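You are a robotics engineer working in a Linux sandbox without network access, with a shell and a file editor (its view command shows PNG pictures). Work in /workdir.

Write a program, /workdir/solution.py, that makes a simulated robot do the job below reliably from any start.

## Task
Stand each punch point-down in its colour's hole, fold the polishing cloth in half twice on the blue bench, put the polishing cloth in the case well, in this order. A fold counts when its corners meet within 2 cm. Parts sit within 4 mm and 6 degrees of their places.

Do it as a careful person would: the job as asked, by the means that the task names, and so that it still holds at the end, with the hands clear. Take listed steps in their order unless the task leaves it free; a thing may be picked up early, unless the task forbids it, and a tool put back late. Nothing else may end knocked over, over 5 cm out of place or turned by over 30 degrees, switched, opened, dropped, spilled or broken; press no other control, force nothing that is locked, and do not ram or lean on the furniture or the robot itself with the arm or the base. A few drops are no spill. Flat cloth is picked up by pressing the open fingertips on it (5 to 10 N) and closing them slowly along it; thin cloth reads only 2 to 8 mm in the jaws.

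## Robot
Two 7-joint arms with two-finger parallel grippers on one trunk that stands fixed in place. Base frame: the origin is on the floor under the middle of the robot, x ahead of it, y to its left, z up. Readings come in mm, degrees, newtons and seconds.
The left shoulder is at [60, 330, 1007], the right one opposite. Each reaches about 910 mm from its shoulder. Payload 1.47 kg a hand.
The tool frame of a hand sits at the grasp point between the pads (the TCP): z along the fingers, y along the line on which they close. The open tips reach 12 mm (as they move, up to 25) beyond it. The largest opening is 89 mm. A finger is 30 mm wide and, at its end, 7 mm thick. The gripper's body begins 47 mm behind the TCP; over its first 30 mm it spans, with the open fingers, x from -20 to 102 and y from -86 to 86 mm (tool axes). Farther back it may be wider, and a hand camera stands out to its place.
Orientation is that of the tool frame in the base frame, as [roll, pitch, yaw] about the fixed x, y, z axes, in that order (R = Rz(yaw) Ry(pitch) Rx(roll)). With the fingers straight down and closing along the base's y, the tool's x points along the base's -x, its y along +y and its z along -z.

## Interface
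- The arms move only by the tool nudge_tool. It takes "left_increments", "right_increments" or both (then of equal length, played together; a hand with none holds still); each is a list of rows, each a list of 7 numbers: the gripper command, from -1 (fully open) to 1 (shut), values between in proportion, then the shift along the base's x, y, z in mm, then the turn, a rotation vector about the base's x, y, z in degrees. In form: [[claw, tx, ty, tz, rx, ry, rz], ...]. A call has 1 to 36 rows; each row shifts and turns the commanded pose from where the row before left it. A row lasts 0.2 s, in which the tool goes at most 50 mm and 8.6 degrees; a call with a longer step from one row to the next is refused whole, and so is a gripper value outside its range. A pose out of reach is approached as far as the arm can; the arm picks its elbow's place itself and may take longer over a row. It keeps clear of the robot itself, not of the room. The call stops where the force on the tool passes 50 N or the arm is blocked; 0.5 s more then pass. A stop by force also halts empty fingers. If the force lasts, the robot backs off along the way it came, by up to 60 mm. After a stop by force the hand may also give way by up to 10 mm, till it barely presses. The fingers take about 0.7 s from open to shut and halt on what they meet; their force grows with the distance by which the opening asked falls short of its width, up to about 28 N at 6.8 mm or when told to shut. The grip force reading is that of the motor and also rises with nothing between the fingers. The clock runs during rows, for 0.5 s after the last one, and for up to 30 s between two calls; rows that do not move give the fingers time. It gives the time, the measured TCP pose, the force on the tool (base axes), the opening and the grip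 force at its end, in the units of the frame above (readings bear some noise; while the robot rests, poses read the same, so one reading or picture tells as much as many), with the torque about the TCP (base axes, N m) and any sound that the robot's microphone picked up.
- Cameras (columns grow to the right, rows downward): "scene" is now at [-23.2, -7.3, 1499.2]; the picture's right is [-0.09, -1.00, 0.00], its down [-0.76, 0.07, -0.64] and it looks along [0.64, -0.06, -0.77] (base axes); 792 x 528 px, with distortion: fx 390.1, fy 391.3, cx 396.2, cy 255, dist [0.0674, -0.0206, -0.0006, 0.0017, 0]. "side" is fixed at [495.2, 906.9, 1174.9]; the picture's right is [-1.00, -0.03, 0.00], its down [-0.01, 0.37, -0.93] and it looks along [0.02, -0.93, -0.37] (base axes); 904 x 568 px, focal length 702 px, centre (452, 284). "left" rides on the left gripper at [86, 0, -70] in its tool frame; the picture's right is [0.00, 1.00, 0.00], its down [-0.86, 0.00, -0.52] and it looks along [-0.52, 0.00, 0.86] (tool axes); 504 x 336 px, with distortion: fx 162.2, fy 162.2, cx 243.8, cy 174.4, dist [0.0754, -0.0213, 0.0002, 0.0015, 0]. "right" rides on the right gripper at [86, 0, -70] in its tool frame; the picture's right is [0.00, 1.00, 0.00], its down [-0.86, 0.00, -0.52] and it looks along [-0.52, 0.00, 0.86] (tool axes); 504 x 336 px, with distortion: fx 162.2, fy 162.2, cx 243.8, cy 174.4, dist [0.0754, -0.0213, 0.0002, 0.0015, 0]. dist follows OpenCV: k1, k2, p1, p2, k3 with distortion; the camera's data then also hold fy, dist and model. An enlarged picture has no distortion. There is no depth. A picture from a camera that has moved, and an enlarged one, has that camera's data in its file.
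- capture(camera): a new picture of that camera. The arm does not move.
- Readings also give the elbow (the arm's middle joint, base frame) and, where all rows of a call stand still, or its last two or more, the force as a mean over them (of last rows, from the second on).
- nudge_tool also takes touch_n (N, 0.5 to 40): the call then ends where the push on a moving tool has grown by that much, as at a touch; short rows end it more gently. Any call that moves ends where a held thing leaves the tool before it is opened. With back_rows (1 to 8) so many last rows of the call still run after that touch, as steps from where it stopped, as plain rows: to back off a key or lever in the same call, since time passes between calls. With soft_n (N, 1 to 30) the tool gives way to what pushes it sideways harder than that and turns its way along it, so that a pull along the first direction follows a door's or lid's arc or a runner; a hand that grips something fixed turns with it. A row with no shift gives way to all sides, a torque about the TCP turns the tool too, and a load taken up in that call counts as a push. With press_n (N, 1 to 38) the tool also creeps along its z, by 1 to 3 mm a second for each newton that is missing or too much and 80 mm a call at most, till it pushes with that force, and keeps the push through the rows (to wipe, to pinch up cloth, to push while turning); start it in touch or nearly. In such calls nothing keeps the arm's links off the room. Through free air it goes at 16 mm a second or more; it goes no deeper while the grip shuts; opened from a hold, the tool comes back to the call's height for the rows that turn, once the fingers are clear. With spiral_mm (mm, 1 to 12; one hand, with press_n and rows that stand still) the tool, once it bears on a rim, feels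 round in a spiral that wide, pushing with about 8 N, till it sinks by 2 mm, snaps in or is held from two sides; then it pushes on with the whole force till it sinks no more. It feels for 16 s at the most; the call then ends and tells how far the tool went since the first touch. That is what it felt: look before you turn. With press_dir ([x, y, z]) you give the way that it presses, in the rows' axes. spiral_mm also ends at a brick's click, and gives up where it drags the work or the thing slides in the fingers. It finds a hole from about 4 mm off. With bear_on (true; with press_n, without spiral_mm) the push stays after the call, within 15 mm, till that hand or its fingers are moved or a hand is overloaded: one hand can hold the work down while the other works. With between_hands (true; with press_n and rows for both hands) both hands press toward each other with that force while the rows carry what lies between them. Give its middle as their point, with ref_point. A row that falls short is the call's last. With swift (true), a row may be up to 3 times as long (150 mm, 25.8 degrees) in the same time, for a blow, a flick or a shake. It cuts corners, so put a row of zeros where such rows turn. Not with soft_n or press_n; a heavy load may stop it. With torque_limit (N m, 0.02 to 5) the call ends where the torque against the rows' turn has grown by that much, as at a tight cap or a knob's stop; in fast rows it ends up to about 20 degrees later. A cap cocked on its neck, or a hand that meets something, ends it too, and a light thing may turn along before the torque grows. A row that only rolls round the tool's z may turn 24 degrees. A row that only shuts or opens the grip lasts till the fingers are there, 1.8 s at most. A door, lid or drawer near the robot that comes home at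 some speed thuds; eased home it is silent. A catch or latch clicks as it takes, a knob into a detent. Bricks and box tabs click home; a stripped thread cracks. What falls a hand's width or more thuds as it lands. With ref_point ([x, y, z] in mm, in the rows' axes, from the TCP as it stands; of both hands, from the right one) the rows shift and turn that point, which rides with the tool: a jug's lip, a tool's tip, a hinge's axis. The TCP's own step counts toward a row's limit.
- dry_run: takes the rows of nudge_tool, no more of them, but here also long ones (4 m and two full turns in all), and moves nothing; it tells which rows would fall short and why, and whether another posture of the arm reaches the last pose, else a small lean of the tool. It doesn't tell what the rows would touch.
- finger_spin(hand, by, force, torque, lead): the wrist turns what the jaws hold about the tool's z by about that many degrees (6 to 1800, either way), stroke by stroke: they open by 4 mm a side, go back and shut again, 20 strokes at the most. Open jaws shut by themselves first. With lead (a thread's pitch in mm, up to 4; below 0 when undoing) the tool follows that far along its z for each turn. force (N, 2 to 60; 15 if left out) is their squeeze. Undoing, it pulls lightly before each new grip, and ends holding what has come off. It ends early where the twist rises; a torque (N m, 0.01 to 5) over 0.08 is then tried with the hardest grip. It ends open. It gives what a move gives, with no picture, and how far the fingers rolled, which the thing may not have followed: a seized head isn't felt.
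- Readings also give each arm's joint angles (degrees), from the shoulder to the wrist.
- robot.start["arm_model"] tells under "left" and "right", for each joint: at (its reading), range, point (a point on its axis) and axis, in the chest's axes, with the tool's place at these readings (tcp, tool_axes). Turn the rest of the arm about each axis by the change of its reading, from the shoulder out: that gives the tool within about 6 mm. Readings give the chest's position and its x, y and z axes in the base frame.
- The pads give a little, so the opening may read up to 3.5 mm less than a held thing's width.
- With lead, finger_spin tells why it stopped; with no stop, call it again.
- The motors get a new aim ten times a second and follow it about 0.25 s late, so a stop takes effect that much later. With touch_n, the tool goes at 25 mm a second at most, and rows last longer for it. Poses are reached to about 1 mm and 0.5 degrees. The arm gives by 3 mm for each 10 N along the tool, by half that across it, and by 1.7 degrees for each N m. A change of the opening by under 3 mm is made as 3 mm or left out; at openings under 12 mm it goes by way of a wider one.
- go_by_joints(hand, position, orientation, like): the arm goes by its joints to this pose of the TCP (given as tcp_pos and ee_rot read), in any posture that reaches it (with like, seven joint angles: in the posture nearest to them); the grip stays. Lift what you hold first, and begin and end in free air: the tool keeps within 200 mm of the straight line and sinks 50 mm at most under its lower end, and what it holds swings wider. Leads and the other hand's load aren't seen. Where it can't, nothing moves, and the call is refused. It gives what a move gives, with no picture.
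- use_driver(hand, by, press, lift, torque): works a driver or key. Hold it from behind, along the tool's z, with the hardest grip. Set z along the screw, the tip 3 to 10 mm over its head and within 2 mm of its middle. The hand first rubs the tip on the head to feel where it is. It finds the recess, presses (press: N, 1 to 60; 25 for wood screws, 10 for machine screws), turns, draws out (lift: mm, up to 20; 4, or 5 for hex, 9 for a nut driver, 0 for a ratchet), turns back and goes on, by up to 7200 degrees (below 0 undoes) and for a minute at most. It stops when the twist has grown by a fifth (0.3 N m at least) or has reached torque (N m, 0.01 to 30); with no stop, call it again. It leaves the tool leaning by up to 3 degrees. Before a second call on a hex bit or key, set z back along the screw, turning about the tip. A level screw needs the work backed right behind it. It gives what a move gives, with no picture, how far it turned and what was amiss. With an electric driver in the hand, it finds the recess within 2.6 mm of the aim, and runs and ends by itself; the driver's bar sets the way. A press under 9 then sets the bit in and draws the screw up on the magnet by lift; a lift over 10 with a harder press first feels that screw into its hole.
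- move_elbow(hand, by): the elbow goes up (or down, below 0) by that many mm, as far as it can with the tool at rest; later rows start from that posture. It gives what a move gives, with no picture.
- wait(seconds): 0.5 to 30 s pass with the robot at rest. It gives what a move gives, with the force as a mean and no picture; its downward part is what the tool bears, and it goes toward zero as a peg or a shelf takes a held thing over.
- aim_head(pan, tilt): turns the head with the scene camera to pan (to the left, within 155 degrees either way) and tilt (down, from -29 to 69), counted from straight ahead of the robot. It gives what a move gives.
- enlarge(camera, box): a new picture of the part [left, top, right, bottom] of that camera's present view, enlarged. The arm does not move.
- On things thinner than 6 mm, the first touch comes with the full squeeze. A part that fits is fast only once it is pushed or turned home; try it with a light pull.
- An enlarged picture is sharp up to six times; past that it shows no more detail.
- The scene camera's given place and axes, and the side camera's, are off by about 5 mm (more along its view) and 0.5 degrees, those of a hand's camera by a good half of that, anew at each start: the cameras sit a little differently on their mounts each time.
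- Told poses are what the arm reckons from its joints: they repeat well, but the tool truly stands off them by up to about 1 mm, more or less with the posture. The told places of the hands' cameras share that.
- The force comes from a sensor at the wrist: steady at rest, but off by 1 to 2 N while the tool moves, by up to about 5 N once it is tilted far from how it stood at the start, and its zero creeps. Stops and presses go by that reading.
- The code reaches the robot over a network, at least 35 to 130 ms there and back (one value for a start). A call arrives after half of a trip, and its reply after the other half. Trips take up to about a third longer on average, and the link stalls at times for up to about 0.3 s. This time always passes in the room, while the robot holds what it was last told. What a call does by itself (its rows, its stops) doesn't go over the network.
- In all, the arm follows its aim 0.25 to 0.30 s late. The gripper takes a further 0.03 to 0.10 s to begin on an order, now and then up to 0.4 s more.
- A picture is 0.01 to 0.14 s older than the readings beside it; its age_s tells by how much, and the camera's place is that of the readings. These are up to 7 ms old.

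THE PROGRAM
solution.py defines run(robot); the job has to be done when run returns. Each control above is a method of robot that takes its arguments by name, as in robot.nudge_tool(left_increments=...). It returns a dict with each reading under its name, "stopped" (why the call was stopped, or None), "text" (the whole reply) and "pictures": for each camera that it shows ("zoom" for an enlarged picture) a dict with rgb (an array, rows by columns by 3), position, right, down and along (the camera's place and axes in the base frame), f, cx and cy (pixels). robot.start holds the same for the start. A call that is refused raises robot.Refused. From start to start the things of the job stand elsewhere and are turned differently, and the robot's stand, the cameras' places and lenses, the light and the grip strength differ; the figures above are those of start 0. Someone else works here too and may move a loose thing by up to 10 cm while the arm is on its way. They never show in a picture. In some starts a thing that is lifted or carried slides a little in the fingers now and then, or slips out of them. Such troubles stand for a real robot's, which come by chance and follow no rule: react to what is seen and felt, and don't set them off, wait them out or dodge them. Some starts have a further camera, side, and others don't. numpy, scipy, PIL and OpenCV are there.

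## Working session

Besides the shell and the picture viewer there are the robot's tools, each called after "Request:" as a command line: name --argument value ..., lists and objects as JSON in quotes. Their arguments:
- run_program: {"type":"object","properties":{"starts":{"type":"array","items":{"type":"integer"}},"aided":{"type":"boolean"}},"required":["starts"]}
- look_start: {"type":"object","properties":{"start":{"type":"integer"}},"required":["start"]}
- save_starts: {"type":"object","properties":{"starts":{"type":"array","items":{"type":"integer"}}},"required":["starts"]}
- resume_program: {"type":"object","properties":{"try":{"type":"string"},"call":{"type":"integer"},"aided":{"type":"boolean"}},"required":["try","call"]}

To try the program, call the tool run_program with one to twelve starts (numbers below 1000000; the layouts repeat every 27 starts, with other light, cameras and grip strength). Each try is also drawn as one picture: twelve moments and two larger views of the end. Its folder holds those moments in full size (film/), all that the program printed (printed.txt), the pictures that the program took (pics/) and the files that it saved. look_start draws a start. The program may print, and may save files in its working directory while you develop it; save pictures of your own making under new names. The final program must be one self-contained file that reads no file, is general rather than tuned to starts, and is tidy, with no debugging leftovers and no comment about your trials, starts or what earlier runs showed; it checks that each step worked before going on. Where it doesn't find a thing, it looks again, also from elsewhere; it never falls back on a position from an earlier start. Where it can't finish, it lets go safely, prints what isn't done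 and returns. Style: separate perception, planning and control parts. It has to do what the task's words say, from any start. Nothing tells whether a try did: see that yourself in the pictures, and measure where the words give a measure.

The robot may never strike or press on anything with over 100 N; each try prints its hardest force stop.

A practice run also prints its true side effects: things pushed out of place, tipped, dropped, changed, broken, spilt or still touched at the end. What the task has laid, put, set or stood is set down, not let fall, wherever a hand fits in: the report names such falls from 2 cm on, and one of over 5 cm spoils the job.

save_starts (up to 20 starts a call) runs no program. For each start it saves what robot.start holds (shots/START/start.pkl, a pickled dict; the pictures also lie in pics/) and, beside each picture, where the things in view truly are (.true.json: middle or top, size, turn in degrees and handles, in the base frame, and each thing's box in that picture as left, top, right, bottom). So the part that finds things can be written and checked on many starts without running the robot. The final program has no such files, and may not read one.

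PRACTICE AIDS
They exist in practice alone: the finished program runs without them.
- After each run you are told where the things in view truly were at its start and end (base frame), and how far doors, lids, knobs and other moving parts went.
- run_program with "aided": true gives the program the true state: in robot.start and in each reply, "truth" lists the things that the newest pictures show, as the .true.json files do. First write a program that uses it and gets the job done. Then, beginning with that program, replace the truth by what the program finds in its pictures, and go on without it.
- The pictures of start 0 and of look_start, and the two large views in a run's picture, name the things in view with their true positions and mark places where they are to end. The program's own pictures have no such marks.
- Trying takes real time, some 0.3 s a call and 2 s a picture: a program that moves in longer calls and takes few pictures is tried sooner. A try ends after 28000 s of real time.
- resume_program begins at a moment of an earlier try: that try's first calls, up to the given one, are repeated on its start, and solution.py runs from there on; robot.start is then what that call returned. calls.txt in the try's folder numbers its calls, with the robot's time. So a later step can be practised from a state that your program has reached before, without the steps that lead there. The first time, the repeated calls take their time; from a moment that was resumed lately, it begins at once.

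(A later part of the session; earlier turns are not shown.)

View /workdir/v/a.png

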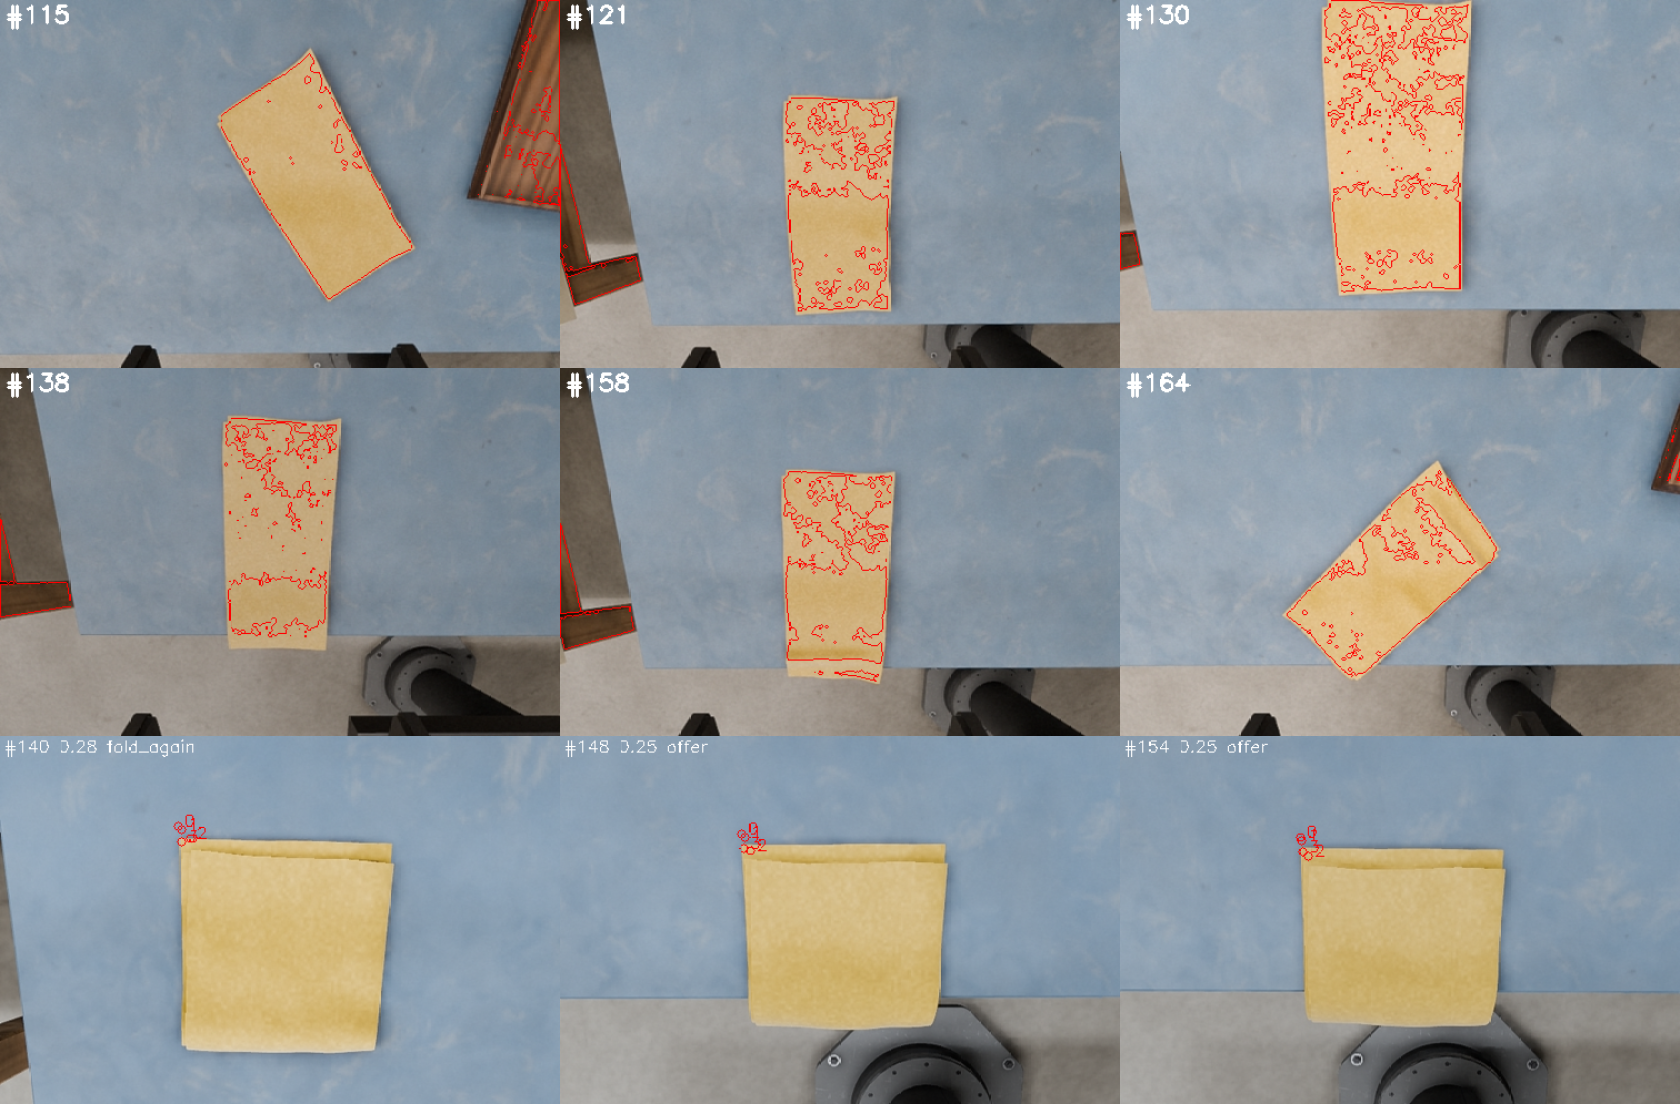

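```bash
cd /workdir; wc -l src/*.py; cat src/30_cloth_seen.py
```

```text
   174 src/10_geometry.py
   119 src/20_camera.py
   221 src/25_case_seen.py
    84 src/27_fallen_seen.py
   132 src/30_cloth_seen.py
    71 src/50_plan_reach.py
    93 src/52_plan_punch.py
   107 src/53_plan_rescue.py
   229 src/54_plan_cloth.py
   143 src/60_rig.py
   198 src/62_bench.py
   123 src/68_rescue.py
   178 src/70_punches.py
   113 src/72_handling.py
   189 src/74_cloth.py
    23 src/90_run.py
  2197 total


def is_cloth(rgb):
    r, g, b = np.moveaxis(cv2.GaussianBlur(rgb, (0, 0), 0.7), -1, 0)
    return (g - b > 0.25 * g + 4) & (g > 0.62 * r)


Corner = namedtuple("Corner", "point inward index doubt")
Box = namedtuple("Box", "centre angle size")


class Outline:
    """The cloth's silhouette on the bench, as counter-clockwise points 1 mm apart."""

    def __init__(self, contour):
        smooth = ndimage.gaussian_filter1d(contour, 1.2, axis=0, mode="wrap")
        closed = np.vstack([smooth, smooth[:1]])
        run = np.r_[0, np.cumsum(np.linalg.norm(np.diff(closed, axis=0), axis=1))]
        steps = np.arange(0, run[-1], 1.0)
        self.points = np.stack([np.interp(steps, run, closed[:, i]) for i in (0, 1)], 1)
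        moments = cv2.moments(self.points.astype(np.float32))
        self.area = moments["m00"]
        self.centre = np.array([moments["m10"], moments["m01"]]) / self.area
        self.corners = self._corners()

    def arc(self, start, stop):
        return self.points.take(np.arange(start, stop), axis=0, mode="wrap")

    def _turning(self, span):
        ahead = np.roll(self.points, -span, 0) - self.points
        behind = self.points - np.roll(self.points, span, 0)
        return wrap(np.degrees(np.arctan2(*ahead.T[::-1]) - np.arctan2(*behind.T[::-1])))

    def _corners(self):
        """Convex bends of the outline. A real corner of the cloth is a crisp right angle with
        straight sides; `doubt` grows as a bend departs from that."""
        fine, medium, coarse = self._turning(8), self._turning(22), self._turning(45)
        strength = fine + medium
        peaks = (strength == ndimage.maximum_filter1d(strength, 41, mode="wrap")) & (medium > 28)
        found = []
        for i in np.flatnonzero(peaks):
            ends = self.arc(i - 25, i + 26)[[0, -1]]
            chord = bearing(ends[1] - ends[0])
            doubt = (0.4 * abs(fine[i] - 82) + 0.4 * abs(medium[i] - 87) + 0.3 * abs(coarse[i] - 89))
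            found.append(Corner(self.points[i], chord + 90, int(i), float(doubt)))
        return found

    def box(self, facing=0.0):
        """The smallest rectangle round the outline, its own x as near to `facing` as can be."""
        centre, size, angle = cv2.minAreaRect(self.points.astype(np.float32))
        quarters = round((facing - angle) / 90)
        return Box(np.array(centre), angle + 90 * quarters, np.roll(size, quarters))

    def lengthwise(self):
        """That rectangle with its own x along its longer sides."""
        box = self.box()
        return box if box.size[0] > box.size[1] else self.box(wrap(box.angle + 90, 180))

    def extreme(self, direction):
        return self.points[np.argmax(self.points @ unit(direction))]


def outline_of(view, mask):
    contour = view.contour(ndimage.binary_opening(mask, iterations=2))
    if contour is None or cv2.contourArea(contour.astype(np.float32)) < 0.06 * CLOTH_SIDE ** 2:
        return None
    return Outline(contour)


def hidden_by(solid, picture, view, z):
    """Mask of what a convex solid covers of the view, which is drawn at height z."""
    drop = (solid[:, 2:] - z) / (picture.position[2] - solid[:, 2:])
    return view.inside(solid[:, :2] + drop * (solid[:, :2] - picture.position[:2]))


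def find_cloth(picture, around, half, case):
    """Outline of the cloth on the bench near `around`. What the case covers is left out."""
    view = TopView(picture, around, half, BENCH_Z + 2, cell=max(0.5, half / 400))
    solid = np.r_[at_height(case.corners, BENCH_Z + 2), at_height(case.corners, WELL_RIM),
                  at_height(case.bar, HOLE_TOP)]
    covered = ndimage.binary_dilation(hidden_by(solid, picture, view, BENCH_Z + 2), iterations=int(5 / view.cell))
    return outline_of(view, is_cloth(view.rgb) & ~covered)


def find_cloth_in_case(picture, case):
    """Outline of the cloth if it lies in or on the case, whose wood is redder; else None."""
    view = TopView(picture, case.well, 300, HOLE_FLOOR + 4, cell=0.75)
    red, green, _ = np.moveaxis(cv2.GaussianBlur(view.rgb, (0, 0), 1.0), -1, 0)
    mask = is_cloth(view.rgb) & (green > 0.73 * red)
    label = np.r_[at_height(case.bar[2:], HOLE_FLOOR + 4), at_height(case.bar[2:], HOLE_TOP)]
    cloth = outline_of(view, mask & ~hidden_by(label, picture, view, HOLE_FLOOR + 4))
    return cloth if cloth is not None and case.beyond_case(cloth.points).min() < -12 else None


def is_flat(cloth):
    """Whether the outline is the full square, with no corner tucked in."""
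    angle = cloth.box().angle
    corners = np.array([cloth.extreme(angle + 45 + 90 * k) for k in range(4)])
    sides = np.linalg.norm(corners - np.roll(corners, 1, 0), axis=1)
    note("flat?", "%.3f" % (cloth.area / CLOTH_SIDE ** 2), sides)
    return cloth.area > 0.915 * CLOTH_SIDE ** 2 and sides.min() > CLOTH_SIDE - 22


def is_folded(cloth, times, fill, spread=14.0):
    """Whether the outline is the trim rectangle of a cloth folded that often: it fills that share of its box,
    which is less than `spread` too large. Layers that miss one another by 2 cm would widen or notch it."""
    size = np.sort(cloth.box().size)
    excess = size - [CLOTH_SIDE / 2, CLOTH_SIDE / times]
    note("folded?", excess, "%.3f" % (cloth.area / size.prod()))
    return -8 < excess.min() and excess.max() < spread and cloth.area > fill * size.prod()


def middle_line(cloth, angle):
    """(centre, angle, length) of the line that halves the flat cloth, square to about that angle."""
    left, right = ((cloth.extreme(angle + side * 45) + cloth.extreme(angle + side * 135)) / 2 for side in (1, -1))
    return (left + right) / 2, bearing(left - right) - 90, length(left - right)


def far_side(cloth, origin, heading):
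    """How far from `origin` the middle of the outline's side toward `heading` lies."""
    along, across = np.array([unit(heading), unit(heading + 90)]) @ (cloth.points - origin).T
    along = along[np.abs(across) < max(45, np.abs(across).min() + 1)]
    return float(np.median(along[along > along.max() - 30]))


def find_bench_edge(picture, around, half):
    """The x of the bench's near edge."""
    view = TopView(picture, around, half, BENCH_Z, cell=half / 150)
    seen = view.rgb.sum(-1) > 0
    blue = ((unlike_bench(view.rgb) < 0.5) & seen).sum(1) / np.maximum(seen.sum(1), 1)
    rise = ndimage.gaussian_filter1d(blue, 3, order=1)
    return float(view.xy[np.argmax(rise), 0, 0]) if blue.max() - blue.min() > 0.4 else None
```

```bash
cd /workdir; cat src/72_handling.py; cat src/54_plan_cloth.py
```

```text
PIN_FORCE = 25.0            # enough to hold cloth that catches on the bench's edge


class Handling:
    """The ways in which the hands take hold of cloth."""

    def __init__(self, rig):
        self.rig = rig

    def press(self, poses, force, opening):
        """Sets the fingertips down on the cloth."""
        rig = self.rig
        rig.opening.update(dict.fromkeys(poses, opening))
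        rig.move({hand: [with_tips_at(pose, opening, height) for height in (70, 16, 5)]
                  for hand, pose in poses.items()})
        rig.jaws(poses, *[opening] * 3, press_n=force, press_dir=DOWN)

    def lift(self, hands, by=70.0):
        ways = {hand: [self.rig.raised(hand, by)] for hand in hands}
        for _ in range(3):
            if not self.rig.move(ways):
                break

    def drag(self, hand, way, force):
        """Takes the pressing fingertips along the way; tells whether they came to its end."""
        rig, opening = self.rig, self.rig.opening[hand]
        level = min(tip_height(rig.pose(hand), opening), 10)
        way = [with_tips_at(pose, opening, level) for pose in way]
        rig.go(hand, *way, step=32, press_n=force, press_dir=DOWN)
        return rig.arrived(hand, way[-1], 25)

    def slide(self, hand, way):
        """Moves the cloth under two fingertips from the first pose through the others."""
        self.press({hand: way[0]}, 5.5, SHOVE_OPENING)
        self.drag(hand, way[1:], 5.5)
        self.lift([hand])

    def hang(self, off, back):
        """Pins a corner and takes it along both ways. The pin is not lifted while the cloth hangs from it."""
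        self.press({LEFT: off[0]}, PIN_FORCE, 0)
        self.drag(LEFT, off[1:], PIN_FORCE)
        for _ in range(3):
            if self.drag(LEFT, [pose for pose in back if pose.p[0] > self.rig.pose(LEFT).p[0]] or back[-1:], PIN_FORCE):
                break
        self.lift([LEFT])

    def dab(self, xy, yaw):
        """Presses a crease flat under two fingertips."""
        self.press({LEFT: pitched(LEFT, xy, 0, nearest(yaw, azimuth(LEFT, xy), 180))}, 18, SHOVE_OPENING)
        self.lift([LEFT], 30)

    def iron(self, way):
        """Wipes a corner flat."""
        rig = self.rig
        rig.go(LEFT, *way[:3], opening=0, step=20)
        rig.jaws([LEFT], 0, 0, 0, press_n=6, press_dir=DOWN)
        self.drag(LEFT, way[3:], 6)
        self.lift([LEFT], 45)

    def holds(self, hand):
        return 1.0 < self.rig.width(hand) < 25

    def squeeze(self, hands):
        """Shuts the jaws anew where they have not taken a firm hold."""
        for hand in hands:
            if self.rig.squeeze(hand) < 15:
                self.rig.jaws([hand], self.rig.width(hand) + 5, 0)
        note(" hold", *[(self.rig.width(hand), self.rig.squeeze(hand)) for hand in hands])
        return all(map(self.holds, hands))

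    def gather(self, poses, opening, force):
        """Gathers flat cloth between the pressing fingertips."""
        rig = self.rig
        openings = np.linspace(opening, RIDGE_WIDTH, int(opening / 5))
        swung = np.maximum(np.diff(tip_reach(openings)), 0)
        rig.play({hand: [[opening, *(pose.R @ [0.4 * (-1) ** i, 0, -out]), 0, 0, 0]
                         for i, (opening, out) in enumerate(zip(openings[1:], swung))]
                  for hand, pose in poses.items()}, press_n=force, press_dir=DOWN)
        rig.play({hand: [[opening, 0, 0, up, 0, 0, 0] for opening, up in ((RIDGE_WIDTH, 2.5), (0, 0.5), (0, 0.5))]
                  for hand in poses})
        return self.squeeze(poses)

    def pinch(self, poses):
        """Pinches up cloth that lies flat on the bench."""
        self.press(poses, 6, PINCH_OPENING)
        return self.gather(poses, PINCH_OPENING, 6)

    def pinch_by_feel(self, hand, pose, force):
        """Pinches up cloth whose height is not known. Layers take a wider pinch than a single sheet."""
        self.rig.go(hand, with_tips_at(pose, SHOVE_OPENING, 0), touch_n=5)
        self.rig.jaws([hand], *[SHOVE_OPENING] * 3, press_n=force, press_dir=DOWN)
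        return self.gather({hand: pose}, SHOVE_OPENING, force)

    def scoop(self, hand, way):
        """Takes cloth that juts over the bench's edge by its faces."""
        rig = self.rig
        rig.go(hand, *[pose for _, pose in way[:3]], opening=way[0][0], step=35)
        if not rig.arrived(hand, way[2][1], 5):
            return False
        poses = [rig.pose(hand)] + [pose for _, pose in way[3:]]
        rows = [[opening, *(to.p - at.p), 0, 0, 0] for (opening, _), at, to in zip(way[3:], poses, poses[1:])]
        rig.play({hand: rows[:-1] + [[0, *rows[-1][1:]], [0, *rig.STILL]]})
        return self.squeeze([hand])

    def release(self, hands, opening=50.0):
        """Opens the jaws, the lower finger no nearer to the ground than it is, and draws them back."""
        rig = self.rig
        rise = {hand: rig.pose(hand).R[:, 1] * np.clip(3 * rig.pose(hand).R[2, 1], -1, 1) for hand in hands}
        rig.play({hand: [[share * opening, *(opening / 4 * rise[hand]), 0, 0, 0] for share in (0.5, 1)] for hand in hands})
        rig.move({hand: [backed(rig.pose(hand), 35)] for hand in hands})
        self.lift(hands, 45)


WRIST_NEAR = 185.0
TRAVEL_HEIGHT = BENCH_Z + 185
SHOVE_OPENING = 80.0
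PINCH_OPENING = 50.0
RIDGE_WIDTH = 13.0          # closing further under pressure would tuck a second pleat in
PINCH_INSET = {LEFT: 18.0, RIGHT: 25.0}     # the right hand leans, and touches with its tips' near corners
GRIP_DEPTH = 22.0           # how much of an edge the jaws take
GRIP_GAP = 6.0              # between the fingertips and the bench's edge
PAGE_RUN_ON = 10.0          # an end that is let go upright falls forward by that much
EDGE_LANE = {LEFT: 600.0, RIGHT: 90.0}      # the y at which a hand has room to work level with the bench's edge
GRIP_LEAN = {LEFT: 70.0, RIGHT: 60.0}        # a steeper finger would scrape the top layer back
DRAW_ANGLE = -15.0          # cloth drawn square over the bench's edge may catch on it
DRAWN_TO = np.array([222.0, -77.0])         # where the cloth's middle comes to lie, from the edge and the lane
FOLD_ANGLE = -55.0          # the way that one of its sides then faces


def in_reach(hand, pose_at, leans):
    """The first of the leans at which the wrist is neither too far from the shoulder nor too near."""
    for lean in leans:
        pose = pose_at(lean)
        if WRIST_NEAR < stretch(hand, pose) < WRIST_REACH - 8:
            break
    return pose


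LEANS = sorted(range(-30, 56), key=abs)


def leaning(hand, xy, height, R):
    """Shut fingertips at xy, tilted from R along the arm no more than the reach demands."""
    along = turn("z", azimuth(hand, xy))
    return in_reach(hand, lambda lean: tip_pose(xy, height, along @ turn("y", -lean) @ along.T @ R), LEANS)


def pitched(hand, xy, height, yaw):
    """Like `leaning`, but with both fingertips level."""
    return in_reach(hand, lambda pitch: tip_pose(xy, height, pointing_down(yaw, pitch)), LEANS)


def aloft(hand, pose, extra=0.0):
    """The pose, raised until the fingertips pass over everything."""
    tip = tip_of(pose)
    return leaning(hand, tip, max(TRAVEL_HEIGHT + extra, tip[2]) - BENCH_Z, pose.R)


def edgewise(heading, lean):
    """Tool axes for holding a sheet by its faces: the fingers lean toward `heading` and the jaws
    close in the upright plane of that heading."""
    return pointing_down(heading + 90, 0, -lean)


def tip_height(pose, opening):
    """How far the lowest point of the fingers stands above the bench."""
    corners = np.array([[x, side * (opening / 2 + 5), tip_reach(opening)] for x in (-11, 11) for side in (-1, 1)])
    return float((pose.p + corners @ pose.R.T)[:, 2].min() - BENCH_Z)


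def with_tips_at(pose, opening, height):
    return Pose(pose.p + [0, 0, height - tip_height(pose, opening)], pose.R)


def case_points(case):
    """Points on the case's rim and bar, and on the punches in it."""
    def outline(corners, z):
        return at_height(np.concatenate(np.linspace(corners, np.roll(corners, 1, 0), 24)), z)

    return np.r_[outline(case.corners, WELL_RIM), outline(case.bar, HOLE_TOP),
                 punch_points({colour: case.hole(colour) for colour in COLOURS})]


def room(hand, poses, opening, obstacles):
    """The least clearance along the poses; below zero if one is out of reach."""
    return min(clearance(pose, opening, obstacles) if reachable(hand, pose, 0, 160) else -50.0 for pose in poses)


def plan_shove(middle, goal, by, obstacles):
    """Poses for two fingertips of the left hand that slide cloth from `middle` to `goal` and turn it by
    that angle, or None. They press off its middle only where they must."""
    spots = [np.zeros(2)] + [off * unit(bearing(goal - middle) + side) for off in (35, 70) for side in (0, 60, -60)]
    for most, spot, swivel in product((32, 50), spots, sorted(range(-135, 136, 15), key=abs)):
        start, end = middle + spot, goal + turn("z", by)[:2, :2] @ spot
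        yaw = azimuth(LEFT, (start + end) / 2) + swivel - by / 2
        way = [pitched(LEFT, start + share * (end - start), 0, yaw + share * by) for share in np.linspace(0, 1, 5)]
        if max(lean_of(pose.R) for pose in way) < most and room(LEFT, way, SHOVE_OPENING, obstacles) > 10:
            return way
    return None


def choose_corner(cloth, just_hung, sense):
    """The bend of the outline that is likeliest to be a free corner. After a hanging, it is to be a
    neighbour of the corner that was pinned, so that the pleats of that hanging are pulled apart; and
    rather the one that carries on round the cloth in the same sense, since two corners can keep a hem."""
    pinned = cloth.extreme(DRAW_ANGLE)

    def doubt(corner):
        return (corner.doubt + just_hung * 0.2 * min(abs(length(corner.point - pinned) - CLOTH_SIDE), 100)
                - 9 * sense * side_of(corner, cloth))

    return min(cloth.corners, key=doubt)


def side_of(corner, cloth):
    """1 or -1 as the corner lies left or right of the way that the cloth was drawn up."""
    return np.sign((corner.point - cloth.centre) @ unit(DRAW_ANGLE + 90))


def lift_way(hand, grip, heading, height):
    """Poses that raise an edge gripped at the bench's edge until the cloth hangs over the bench."""
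    return [leaning(hand, grip + [x, 0], up, edgewise(heading, lean))
            for x, up, lean in ((10, 45, 40), (70, 150, 15), (120, height, 0))]


def plan_hang(corner, edge, lane):
    """Two lists of poses for a pin on the corner. The first pushes the cloth off the bench's edge and
    sweeps along it till all of the cloth hangs; the second draws it back up, which irons it out."""
    start, brink = corner.point + 26 * unit(corner.inward), edge + 18
    askew = wrap(corner.inward - 180 - 0.7 * DRAW_ANGLE)
    off = [(start + [brink, start[1]]) / 2, [brink, start[1]]] + [[brink, lane + y] for y in (180, 40, -110, 0)]
    back = [[brink, lane] + along * unit(DRAW_ANGLE) for along in (100, 200, 300, 400)]
    off, back = ([leaning(LEFT, np.array(xy), 0, pointing_down(-askew / 2)) for xy in way] for way in (off, back))
    return [leaning(LEFT, start, 0, pointing_down(askew / 2))] + off, back


def iron_way(tip, outward):
    """Poses that bring the shut fingertips down on a corner from within, and wipe out over its tip."""
    R = pointing_down(nearest(outward + 90, azimuth(LEFT, tip), 180))
    return [with_tips_at(leaning(LEFT, tip + along * unit(outward), 0, R), 0, height)
            for along, height in ((-24, 50), (-24, 20), (-10, 5), (0, 5))]


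def tent_ways(centre, angle, span, back):
    """For each hand, poses that pinch the cloth's middle line, lift it till both halves hang, draw
    `back`, and lay the halves down together toward `angle`."""
    spots = {hand: centre + (span / 2 - PINCH_INSET[hand]) * unit(angle + side)
             for hand, side in ((LEFT, 90), (RIGHT, -90))}
    stations = [(0, 0), (0, 60), (0, 155), (-back, 150), (5 - back, 125), (80 - back, 55), (130 - back, 16),
                (145 - back, 10)]
    return {hand: [pitched(hand, spot + along * unit(angle), height, angle + 90) for along, height in stations]
            for hand, spot in spots.items()}


def plan_tent(centre, angle, span, obstacles, margin):
    """The tent ways that ask the least lean of the right hand and leave it room, or None."""
    choices = [tent_ways(centre, angle, span, back) for back in (80, 60, 40, 20, 0, 100)]
    choices = [ways for ways in choices if all(room(hand, way, PINCH_OPENING, obstacles) > margin
                                               for hand, way in ways.items())]
    return min(choices, key=lambda ways: round(max(lean_of(pose.R) for pose in ways[RIGHT]) / 5), default=None)


def plan_lane(case, edge):
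    """The y at which to hang the cloth over the edge. Drawn up from there, it comes to lie as near to
    the right hand as the case allows, but no nearer than that hand needs."""
    obstacles = case_points(case)
    axes = np.array([unit(FOLD_ANGLE), unit(FOLD_ANGLE + 90)])
    for lane in np.arange(634 - 0.62 * edge, 600, 10):
        centre = np.array([edge, lane]) + DRAWN_TO
        if (np.abs((obstacles[:, :2] - centre) @ axes.T).max(1).min() > CLOTH_SIDE / 2 + 20
                and plan_tent(centre, FOLD_ANGLE, CLOTH_SIDE, obstacles, 22)):
            break
    return float(lane)


def grip_spot(box, edge):
    """Where the fingertips meet on the middle line of cloth that juts over the bench's edge."""
    return box.centre + (edge - GRIP_GAP - box.centre[0]) / unit(box.angle)[0] * unit(box.angle)


def scoop_way(hand, grip, heading, thickness):
    """(opening, pose) pairs that bring the lower fingertip under jutting cloth, even if it droops, raise
    it, and close the upper finger on it."""
    R = edgewise(heading, GRIP_LEAN[hand])
    upward = R[:, 1] * np.sign(R[2, 1])
    wide = 66 / upward[2]
    stations = [(wide, 50, 90), (wide, 50, -32), (wide, 0, -32), (wide, 6, -16), (wide, 7, -4), (60, 4, 3),
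                (44, 1, 5), (26, 1, 5), (thickness + 8, 1, 5), (thickness, 1, 5)]
    return [(opening, Pose(at_height(grip - back * unit(heading), BENCH_Z + height) + opening / 2 * upward
                           - tip_reach(opening) * R[:, 2], R)) for opening, back, height in stations]


def page_turn(grip, heading, span):
    """Poses that carry the strip's near end, held at `grip`, up over the middle and down `span` farther on.
    The first three raise it and leave the strip slack, so that it is not drawn along."""
    span -= PAGE_RUN_ON
    stations = [(20, 38, 38), (52, 80, 20), (120, 112, 0), (0.72 * span, 98, -8), (0.93 * span, 50, -10), (span, 14, -10)]
    return [leaning(LEFT, grip + along * unit(heading), height, edgewise(heading, lean))
            for along, height, lean in stations]


def lay_way(hand, case, heading, flip, start):
    """Poses that lower the folded cloth's free end outside that end of the well which lies toward `heading`
    (in the case's frame), and draw it in over the wall, so that all its layers trail. With a flip of
    180 degrees it comes to lie on its other face."""
    heading += case.angle
    stations = [(start - 20, 290, 45), (start, 205, 55), (start, 130, 58), (115, 98, 55), (70, 75, 50), (0, 40, 44),
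                (-30, 26, 42), (-52, 19, 42)]
    return [leaning(hand, case.well + along * unit(heading), height, edgewise(heading, lean) @ turn("z", flip))
            for along, height, lean in stations]


def plan_lay(case, edge):
    """(hand, way) for laying the cloth along the well, its held edge as level as can be
    and the fingers leaning toward its free end."""
    obstacles, choices = case_points(case), []
    passage = obstacles[obstacles[:, 1] > EDGE_LANE[RIGHT] - 100, 0].min(initial=np.inf) - edge
    toll = {LEFT: 0, RIGHT: 9 + max(0, 135 - passage) + max(0, 320 - edge)}
    for hand, heading, flip, start in product((LEFT, RIGHT), (0, 180), (0, 180), (162, 155, 148, 141)):
        way = lay_way(hand, case, heading, flip, start)
        skew = max(np.degrees(np.arcsin(abs(pose.R[2, 0]))) for pose in way[1:])
        upright = 42 - np.degrees(np.arcsin(way[-1].R[:2, 2] @ unit(case.angle + heading)))
        wrist = min(np.linalg.norm(obstacles - wrist_of(hand, pose), axis=1).min() for pose in way)
        free = min(room(hand, way, 0, obstacles), wrist - 75)
        choices.append((skew + upright / 2 + 6 * max(0, 8 - free) + toll[hand] + flip / 60 - 0.6 * start, hand, way))
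    return min(choices, key=lambda choice: choice[0])[1:]


def plan_fetch(cloth, case):
    """(hand, pose) for pinching cloth that lies in or on the case, where its support is level; or None."""
    grid = cloth.centre + pattern_grid(150, 150, 25).reshape(-1, 2)
    inset = np.array([cv2.pointPolygonTest(cloth.points.astype(np.float32), tuple(xy), True) for xy in grid])
    level = np.maximum(-case.beyond_well(grid), case.beyond_case(grid))
    obstacles = case_points(case)
    for spot in grid[np.argsort(-np.minimum(inset, level - 15))[:12]]:
        for most, hand, swivel in product((25, 50), (LEFT, RIGHT), sorted(range(-120, 121, 20), key=abs)):
            pose = pitched(hand, spot, HOLE_FLOOR - BENCH_Z, azimuth(hand, spot) + swivel)
            if lean_of(pose.R) < most and room(hand, [pose], SHOVE_OPENING, obstacles) > 8:
                return hand, pose
    return None
```

```bash
cd /workdir; cat src/74_cloth.py; cat src/90_run.py; cat build.sh; cat dev/head.py; cat dev/f3.py; cat dev/vis.py
```

```text
class ClothJob:
    """Spreads the cloth out, folds it twice and lays it in the well."""

    MOST_STEPS = 40

    def __init__(self, rig, bench):
        self.rig, self.bench, self.hands = rig, bench, Handling(rig)
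        self.folds = 0          # how many folds have been made, if the outline bears them out
        self.crease = None      # the way that the first crease faces
        self.hangings = []      # of the present run of them: (side of the corner, area afterward)
        self.begun = False

    def do(self):
        """Takes the step that the cloth's present shape calls for, until it lies in the well."""
        bench, self.begun = self.bench, True
        bench.locate_case(LEFT)
        bench.locate_cloth()
        for _ in range(self.MOST_STEPS):
            if self.folds == 2 and is_folded(bench.cloth, 2, 0.93):
                if self.is_stowed(self.stow()):
                    return
            elif self.folds and is_folded(bench.cloth, 1, 0.955 if self.hangings else 0.925):
                self.fold_again()
            elif is_flat(bench.cloth):
                self.fold_once()
            elif len(self.hangings) > 3 + np.argmax([0] + [area // 5000 for _, area in self.hangings]):
                self.fetch(bench.cloth)
                bench.give_way(LEFT)
                bench.locate_cloth()
            else:
                self.hang()
        raise Failed("the cloth is not folded and in the well")

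    def shove(self, goal, by=0.0, radius=250.0):
        """Slides the cloth as a whole, so that its middle comes to the goal."""
        bench = self.bench
        way = plan_shove(bench.cloth.centre, np.asarray(goal, float), by, case_points(bench.case))
        if way is None:
            raise Failed("the cloth lies where no hand can get at it")
        self.hands.slide(LEFT, way)
        if self.crease is not None:
            self.crease += by
        return bench.locate_cloth(goal, radius)

    def hang(self):
        """Hangs the cloth off the bench by a corner and draws it back up."""
        bench, cloth = self.bench, self.bench.cloth
        sense = self.hangings[-1][0] if len(self.hangings) > 1 else 0
        corner, lane = choose_corner(cloth, bool(self.hangings), sense), plan_lane(bench.case, bench.edge)
        side = side_of(corner, cloth)
        outward = bearing(corner.point - cloth.centre)
        behind = ((cloth.centre - cloth.points) @ unit(outward)).max()
        goal = np.array([bench.edge + behind - 25, lane])
        expected = goal + [length(corner.point - cloth.centre), 0]
        corner = min(self.shove(goal, -outward).corners, key=lambda k: k.doubt + 0.5 * length(k.point - expected))
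        note("corner", corner.point, corner.inward, corner.doubt)
        self.hands.hang(*plan_hang(corner, bench.edge, lane))
        self.folds, self.crease = min(self.folds, 1), None
        self.hangings.append((side, bench.locate_cloth([bench.edge, lane] + DRAWN_TO).area))

    def iron(self):
        """Wipes the corners of the flat cloth, since one that curls would be folded over."""
        bench, cloth = self.bench, self.bench.cloth
        outwards = cloth.box(FOLD_ANGLE).angle + np.array([225, 135, 45, -45])
        ways = [iron_way(cloth.extreme(outward), outward) for outward in outwards]
        for way in ways:
            if room(LEFT, way, 0, case_points(bench.case)) > 10 and bench.travel(LEFT, way[0], 0):
                self.hands.iron(way)
        bench.locate_cloth(cloth.centre)

    def fold_once(self):
        """Both hands lift the cloth by its middle line and lay the hanging halves down together."""
        rig, bench, hands = self.rig, self.bench, self.hands
        self.iron()
        centre, angle, span = middle_line(bench.cloth, bench.cloth.box(FOLD_ANGLE).angle)
        ways = plan_tent(centre, angle, span, case_points(bench.case), 6)
        if ways is None:
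            return self.shove([bench.edge, plan_lane(bench.case, bench.edge)] + DRAWN_TO, FOLD_ANGLE - angle)
        note("tent", centre, angle, np.array([lean_of(pose.R) for pose in ways[RIGHT]]))
        self.hangings = []
        hover = {hand: with_tips_at(way[0], PINCH_OPENING, 70) for hand, way in ways.items()}
        rig.rest(LEFT, aloft(LEFT, hover[LEFT], 60))
        if all(bench.travel(hand, hover[hand], PINCH_OPENING) for hand in (RIGHT, LEFT)):
            if hands.pinch({hand: way[0] for hand, way in ways.items()}):
                rig.move({hand: way[1:] for hand, way in ways.items()}, step=25)
            hands.release(ways)
        rig.go(LEFT, aloft(LEFT, rig.pose(LEFT), 60))
        bench.park(RIGHT)
        self.folds, self.crease = 1, bench.locate_cloth(centre).box(angle).angle

    def offer(self, lane):
        """Squares the folded cloth up to the bench's edge, with its near side jutting over it."""
        box = self.bench.cloth.box()
        goal = [self.bench.edge - GRIP_GAP - GRIP_DEPTH + box.size[0] / 2, lane]
        return self.shove(goal, -box.angle, box.size.max() / 2 + 60).box()

    def fold_again(self):
        """The left hand takes one end of the strip at the bench's edge and turns it over like a page."""
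        rig, bench, hands = self.rig, self.bench, self.hands
        self.hangings = []
        strip = self.shove([bench.edge + 170, EDGE_LANE[LEFT]], -bench.cloth.lengthwise().angle).box()
        if self.crease is not None:
            outward = nearest(strip.angle + 90, self.crease, 180)
            for along in (85, -85):
                hands.dab(strip.centre + along * unit(strip.angle) + (strip.size[1] / 2 - 12) * unit(outward), outward)
            strip = bench.locate_cloth(strip.centre, 200).box()
        whole = sum(far_side(bench.cloth, strip.centre, strip.angle + end) for end in (0, 180))
        strip = self.offer(EDGE_LANE[LEFT])
        grip, heading = grip_spot(strip, bench.edge), strip.angle
        ahead = far_side(bench.cloth, grip, heading)
        held = whole - ahead
        if hands.scoop(LEFT, scoop_way(LEFT, grip, heading, 4)):
            rig.go(LEFT, *page_turn(grip, heading, ahead - held)[:3], step=25)
            end = grip + (ahead - 30) * unit(heading)
            seen = find_cloth(rig.look(LEFT, circle(end, 100, BENCH_Z)), end, 90, bench.case)
            drawn = 0 if seen is None else np.clip(far_side(seen, grip, heading) - ahead, -5, 30)
            note(" page", whole, held, float(drawn))
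            rig.go(LEFT, *page_turn(grip, heading, ahead + drawn - held)[3:], step=25)
        hands.release([LEFT], 60)
        self.folds = 2
        square = bench.locate_cloth(strip.centre + [70, 0], 160).box()
        hands.dab(square.centre - (square.size[0] / 2 - 12) * unit(square.angle), square.angle)
        bench.locate_cloth(square.centre, 130)

    def stow(self):
        """Takes the square by its last crease and lays it in the well; returns the hand that did."""
        rig, bench, hands = self.rig, self.bench, self.hands
        bench.locate_case(LEFT)
        hand, way = plan_lay(bench.case, bench.edge)
        note("lay", hand, bench.case.local(tip_of(way[2])))
        if hand == RIGHT:
            self.offer(bench.case.left_end + 130)
        square = self.offer(EDGE_LANE[hand])
        grip = grip_spot(square, bench.edge)
        bench.give_way(hand)
        approach = scoop_way(hand, grip, square.angle, 8)
        if bench.travel(hand, approach[0][1]) and hands.scoop(hand, approach):
            rig.go(hand, *lift_way(hand, grip, square.angle, 290), way[0], step=30)
            if hands.holds(hand) and bench.travel(hand, way[0]):
                rig.go(hand, *way[1:3], step=25)
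                rig.go(hand, *way[3:], step=18)
            if not rig.arrived(hand, way[-1]):
                self.let_go()
        hands.release([hand])
        return hand

    def is_stowed(self, hand):
        """Whether the cloth lies folded in the well. If not, it is brought back to the bench and found there."""
        bench = self.bench
        for attempt in range(4):
            cloth = bench.view_well(hand)
            note("cloth well", bench.case.well, cloth and (cloth.centre.round(), float(bench.case.beyond_well(cloth.points).max())))
            if cloth is None:
                break
            if attempt == 0 and is_folded(cloth, 2, 0.943, 19) and bench.case.beyond_well(cloth.points).max() < 4:
                return True
            self.fetch(cloth)
        bench.give_way(LEFT)
        bench.locate_cloth()
        return False

    def fetch(self, cloth):
        """Pinches the cloth up, wherever it lies, and lets it down loosely on the open bench."""
        rig, bench = self.rig, self.bench
        plan = plan_fetch(cloth, bench.case)
        if plan is None:
            raise Failed("the cloth lies where no hand can get at it")
        hand, pose = plan
        self.hangings = []
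        bench.give_way(hand)
        for force in (8, 11):
            if (bench.travel(hand, with_tips_at(pose, SHOVE_OPENING, 80), SHOVE_OPENING)
                    and self.hands.pinch_by_feel(hand, pose, force)):
                rig.go(hand, aloft(hand, pose, 200), step=30)
                self.let_go()
                break
            self.hands.release([hand])

    def let_go(self):
        """Lowers cloth that hangs from a hand onto the open bench."""
        rig, bench = self.rig, self.bench
        spot = np.array([bench.edge + DRAWN_TO[0], bench.case.left_end + 170])
        for hand in (LEFT, RIGHT):
            if rig.opening[hand] == 0 and self.hands.holds(hand):
                R = pointing_down(azimuth(hand, spot))
                rig.go(hand, aloft(hand, rig.pose(hand), 150), *[leaning(hand, spot, height, R) for height in (335, 25)], step=35)
                self.hands.release([hand])


def run(robot):
    rig = Rig(robot)
    bench = Bench(rig)
    punches, cloth = PunchJob(rig, bench), ClothJob(rig, bench)
    stowed = False
    try:
        bench.survey()
        punches.do()
        bench.park(RIGHT)
        cloth.do()
        stowed = True
    except (Failed, robot.Refused) as trouble:
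        print("Trouble:", trouble)
        with suppress(robot.Refused):
            (cloth if cloth.begun else punches).let_go()
    for hand in (LEFT, RIGHT):
        with suppress(robot.Refused):
            bench.park(hand)
    undone = [f"the {colour} punch is not in its hole" for colour in COLOURS if colour not in bench.placed]
    undone += [] if stowed else ["the cloth does not lie folded in the well"]
    print("Not done: " + "; ".join(undone) if undone else "Done.")
#!/bin/bash
cd /workdir
if [ $# = 0 ]; then cat src/*.py > solution.py; else (cat src/*.py | sed 's/^def run(robot):/def real_run(robot):/'; cat dev/head.py; for f in "$@"; do cat dev/$f.py; done) > solution.py; fi
python -m pyflakes solution.py 2>/dev/null; python -m py_compile solution.py


# ---- DEV ----
import pickle, time, sys, re, traceback
VERBOSE=False; SHOW=None
class Spy:
    def __init__(s, robot):
        s.r=robot; s.Refused=robot.Refused; s.log=[]; s.t0=time.time(); s.tag=''; s.truth={}; s.n=0; s.calls=[]
        s.start=robot.start if 'left_tcp_pos' in robot.start else robot.wait(seconds=0.5); s.last=s.start; s.note(robot.start)
    def note(s,r):
        for t in r.get('truth') or []: s.truth[t['name']]=t
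    def __getattr__(s,name):
        def call(**k):
            r=getattr(s.r,name)(**k); s.note(r); s.n+=1
            if 'left_tcp_pos' in r:
                s.last=r; s.calls.append(dict(n=s.n,name=name,k=k,who=[f.name for f in traceback.extract_stack()][-7:-1],r={a:b for a,b in r.items() if a not in('pictures','arm_model')}))
                if SHOW: s.show(SHOW,name+' '+str(r['stopped'] or '')[:60])
                if r['stopped'] and 'touch_n' not in k and 'held thing' not in r['stopped']: print('STOPPED',s.n,r['time_s'],r['stopped'][:150])
            if name in('capture','enlarge'):
                f=sys._getframe(1); names=[]
                while f: names.append(f.f_code.co_name); f=f.f_back
                who=next((n for n in names if n not in('capture','look','call','<listcomp>','<lambda>','look_from_above','view_cloth','locate_cloth','shove','_picture')),'')
                s.log.append(dict(tag=(s.tag or who),n=s.n,cam=k['camera'],pic=list(r['pictures'].values())[0],truth=r.get('truth'),state={a:b for a,b in s.last.items() if a not in('pictures','truth','text','arm_model')}))
            return r
        return call
    def show(s,h,tag=''):
        L=s.last; print(tag,'#%d'%s.n,L['time_s'],h[0],L[h+'_tcp_pos'],'F',L[h+'_contact_force'],'w',L[h+'_gripper_width'],L[h+'_finger_force'])
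    def save(s): pickle.dump(s.log,open('log.pkl','wb')); pickle.dump(s.calls,open('calls.pkl','wb'))
def true_case(T):
    c=T['gift case']; return Case(np.array(c['centre'][:2])+94*unit(c['yaw']+90),c['yaw'])
def true_punches(T): return {c:np.array(T[c+' grip punch']['centre'][:2]) for c in COLOURS if c+' grip punch' in T}
def run(robot):
    global S
    S=Spy(robot)
    try: trial(S)
    except Failed as e: print('FAILED',e)
    finally: S.save(); print('sim',S.last['time_s'],'real %.0f'%(time.time()-S.t0),'calls',S.n)
def note(*a):
    out=[]; t=S.truth.get('polishing cloth')
    if a[0].startswith('cloth') and t:
        K=np.array(t['own_corners']); D=sorted(round(length(K[i]-K[j])) for i in range(4) for j in range(i))
        a=a+('| open %.2f top %d'%(t['lies_open'],t['top_z']-740),'d',D if D[0]<30 else [D[0],D[-2],D[-1]], ' '.join('%d,%d,%d'%(k[0],k[1],k[2]-740) for k in K) if D[-1]<60 else [int(k[2]-740) for k in K] if t['lies_open']>.9 or D[0]<30 else '', t['centre'] if 'well' in a[0] else '')
    for x in a:
        if a[0] in (" hover"," insert"," done"," over") and not VERBOSE and not any(v is None for v in a) or a[0] in COLOURS and not VERBOSE: return
        if a[0] in ('lies',' upright') and isinstance(x,str) and x+' grip punch' in S.truth: t=S.truth[x+' grip punch']; out.append('[true %s tilt %s]'%(t['centre'],t['tilt']))
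        if isinstance(x,str) and x in COLOURS and x+' grip punch' in S.truth and a[0]==' over':
            t=S.truth[x+' grip punch']; out.append('true foot %s tilt %s'%(t['foot_top_z'][0],t['tilt']))
        elif isinstance(x,np.ndarray): out.append(str(x.round(1).tolist()))
        elif isinstance(x,float): out.append('%.1f'%x)
        elif isinstance(x,tuple): out.append(re.sub(r'np.float64\((-?\d+\.\d)\d*\)|(\.\d)\d+',r'\1\2',str(x)))
        else: out.append(str(x))
    print('#%d %.0f'%(S.n,S.last['time_s']),*out)
def peek(h):
    L=S.last; S.tag='peek'; p=np.array(L[h+'_tcp_pos']); w=Picture(S.r.start['pictures']['scene']) if 'pictures' in S.r.start and 'scene' in S.r.start['pictures'] else Picture(S.capture(camera='scene')['pictures']['scene'])
    S.enlarge(camera='scene',box=[int(e) for e in w.frame(np.r_[circle(p,90,p[2]),circle(p,170 if p[2]>900 else 90,740)])]); S.tag=''

def known_bench(S,rig):
    S.capture(camera='scene'); S.capture(camera='left'); S.capture(camera='right'); T=S.truth; b=Bench(rig); b.case=true_case(T); k=T.get('tempering block'); P=true_punches(T)
    b.edge=T['blue bench']['top'][0]-423 if 'top' in T['blue bench'] else T['blue bench']['centre'][0]-423
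    b.placed=[c for c in P if length(P[c]-b.case.hole(c))<5]
    if k: mid=np.array(k['centre'][:2]); b.rack=Rack(mid,k['yaw'],{c:P[c] for c in P if length(P[c]-mid)<130})
    for h in SHOULDER: rig.opening[h]=0 if rig.squeeze(h)>10 else rig.width(h)
    return b
_stow=ClothJob.stow
def frame_print(tag,origin,heading):
    t=S.truth['polishing cloth']; K=np.array(t['own_corners'],float); D=max(length(a-b) for a in K for b in K)
    Q=(K[:,:2]-K[:,:2].mean(0))@np.array([unit(heading),unit(heading+90)]).T
    print('   >>',tag,'gap %d'%D,' '.join('(%d,%d,%d)'%(q[0],q[1],k[2]-740) for q,k in zip(Q,K)),'top',t['top_z']-740)
def stow(self):
    frame_print('bench',None,self.bench.cloth.box().angle)
    return _stow(self)
ClothJob.stow=stow
_view=Bench.view_well
def view_well(self,hand):
    r=_view(self,hand)
    if r is not None: frame_print('well',None,bearing(tip_of(plan_lay(self.case,self.edge)[1][2])[:2]-self.case.well))
    return r
Bench.view_well=view_well
def trial(S):
    rig=Rig(S); b=Bench(rig); rig.rest(RIGHT,PARK[RIGHT]); b.locate_case(LEFT); b.calibrate(LEFT); b.locate_edge()
    ClothJob.MOST_STEPS=12
    ClothJob(rig,b).do()
import sys,pickle,numpy as np,cv2
sys.path.insert(0,'/workdir/dev')
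from base import project
def load(run): return pickle.load(open(f'/workdir/runs/{run}/log.pkl','rb'))
def cloth_of(e):
    t=[t for t in (e['truth'] or []) if t['name']=='polishing cloth']; return t[0] if t else None
def marked(e,label=''):
    im=np.ascontiguousarray(e['pic']['rgb']).copy(); t=cloth_of(e)
    if t and 'own_corners' in t:
        for i,(u,v) in enumerate(project(e['pic'],np.array(t['own_corners']))):
            if abs(u)<5000 and abs(v)<5000:
                cv2.circle(im,(int(u),int(v)),4,(255,0,0),1); cv2.putText(im,str(i),(int(u)+5,int(v)),0,0.5,(255,0,0),1)
        label+=' %.2f'%t['lies_open']
    cv2.putText(im,label+' '+e['tag'],(3,14),0,0.5,(255,255,255),1); return im
def sheet(ims,cols,w,out):
    ims=[cv2.resize(i,(w,int(i.shape[0]*w/i.shape[1])),interpolation=cv2.INTER_AREA) for i in ims]
    h=max(i.shape[0] for i in ims); W=np.zeros((h*((len(ims)+cols-1)//cols),w*cols,3),np.uint8)
    for k,i in enumerate(ims): W[h*(k//cols):h*(k//cols)+i.shape[0],w*(k%cols):w*(k%cols+1)]=i
    cv2.imwrite(out,W[:,:,::-1])
```

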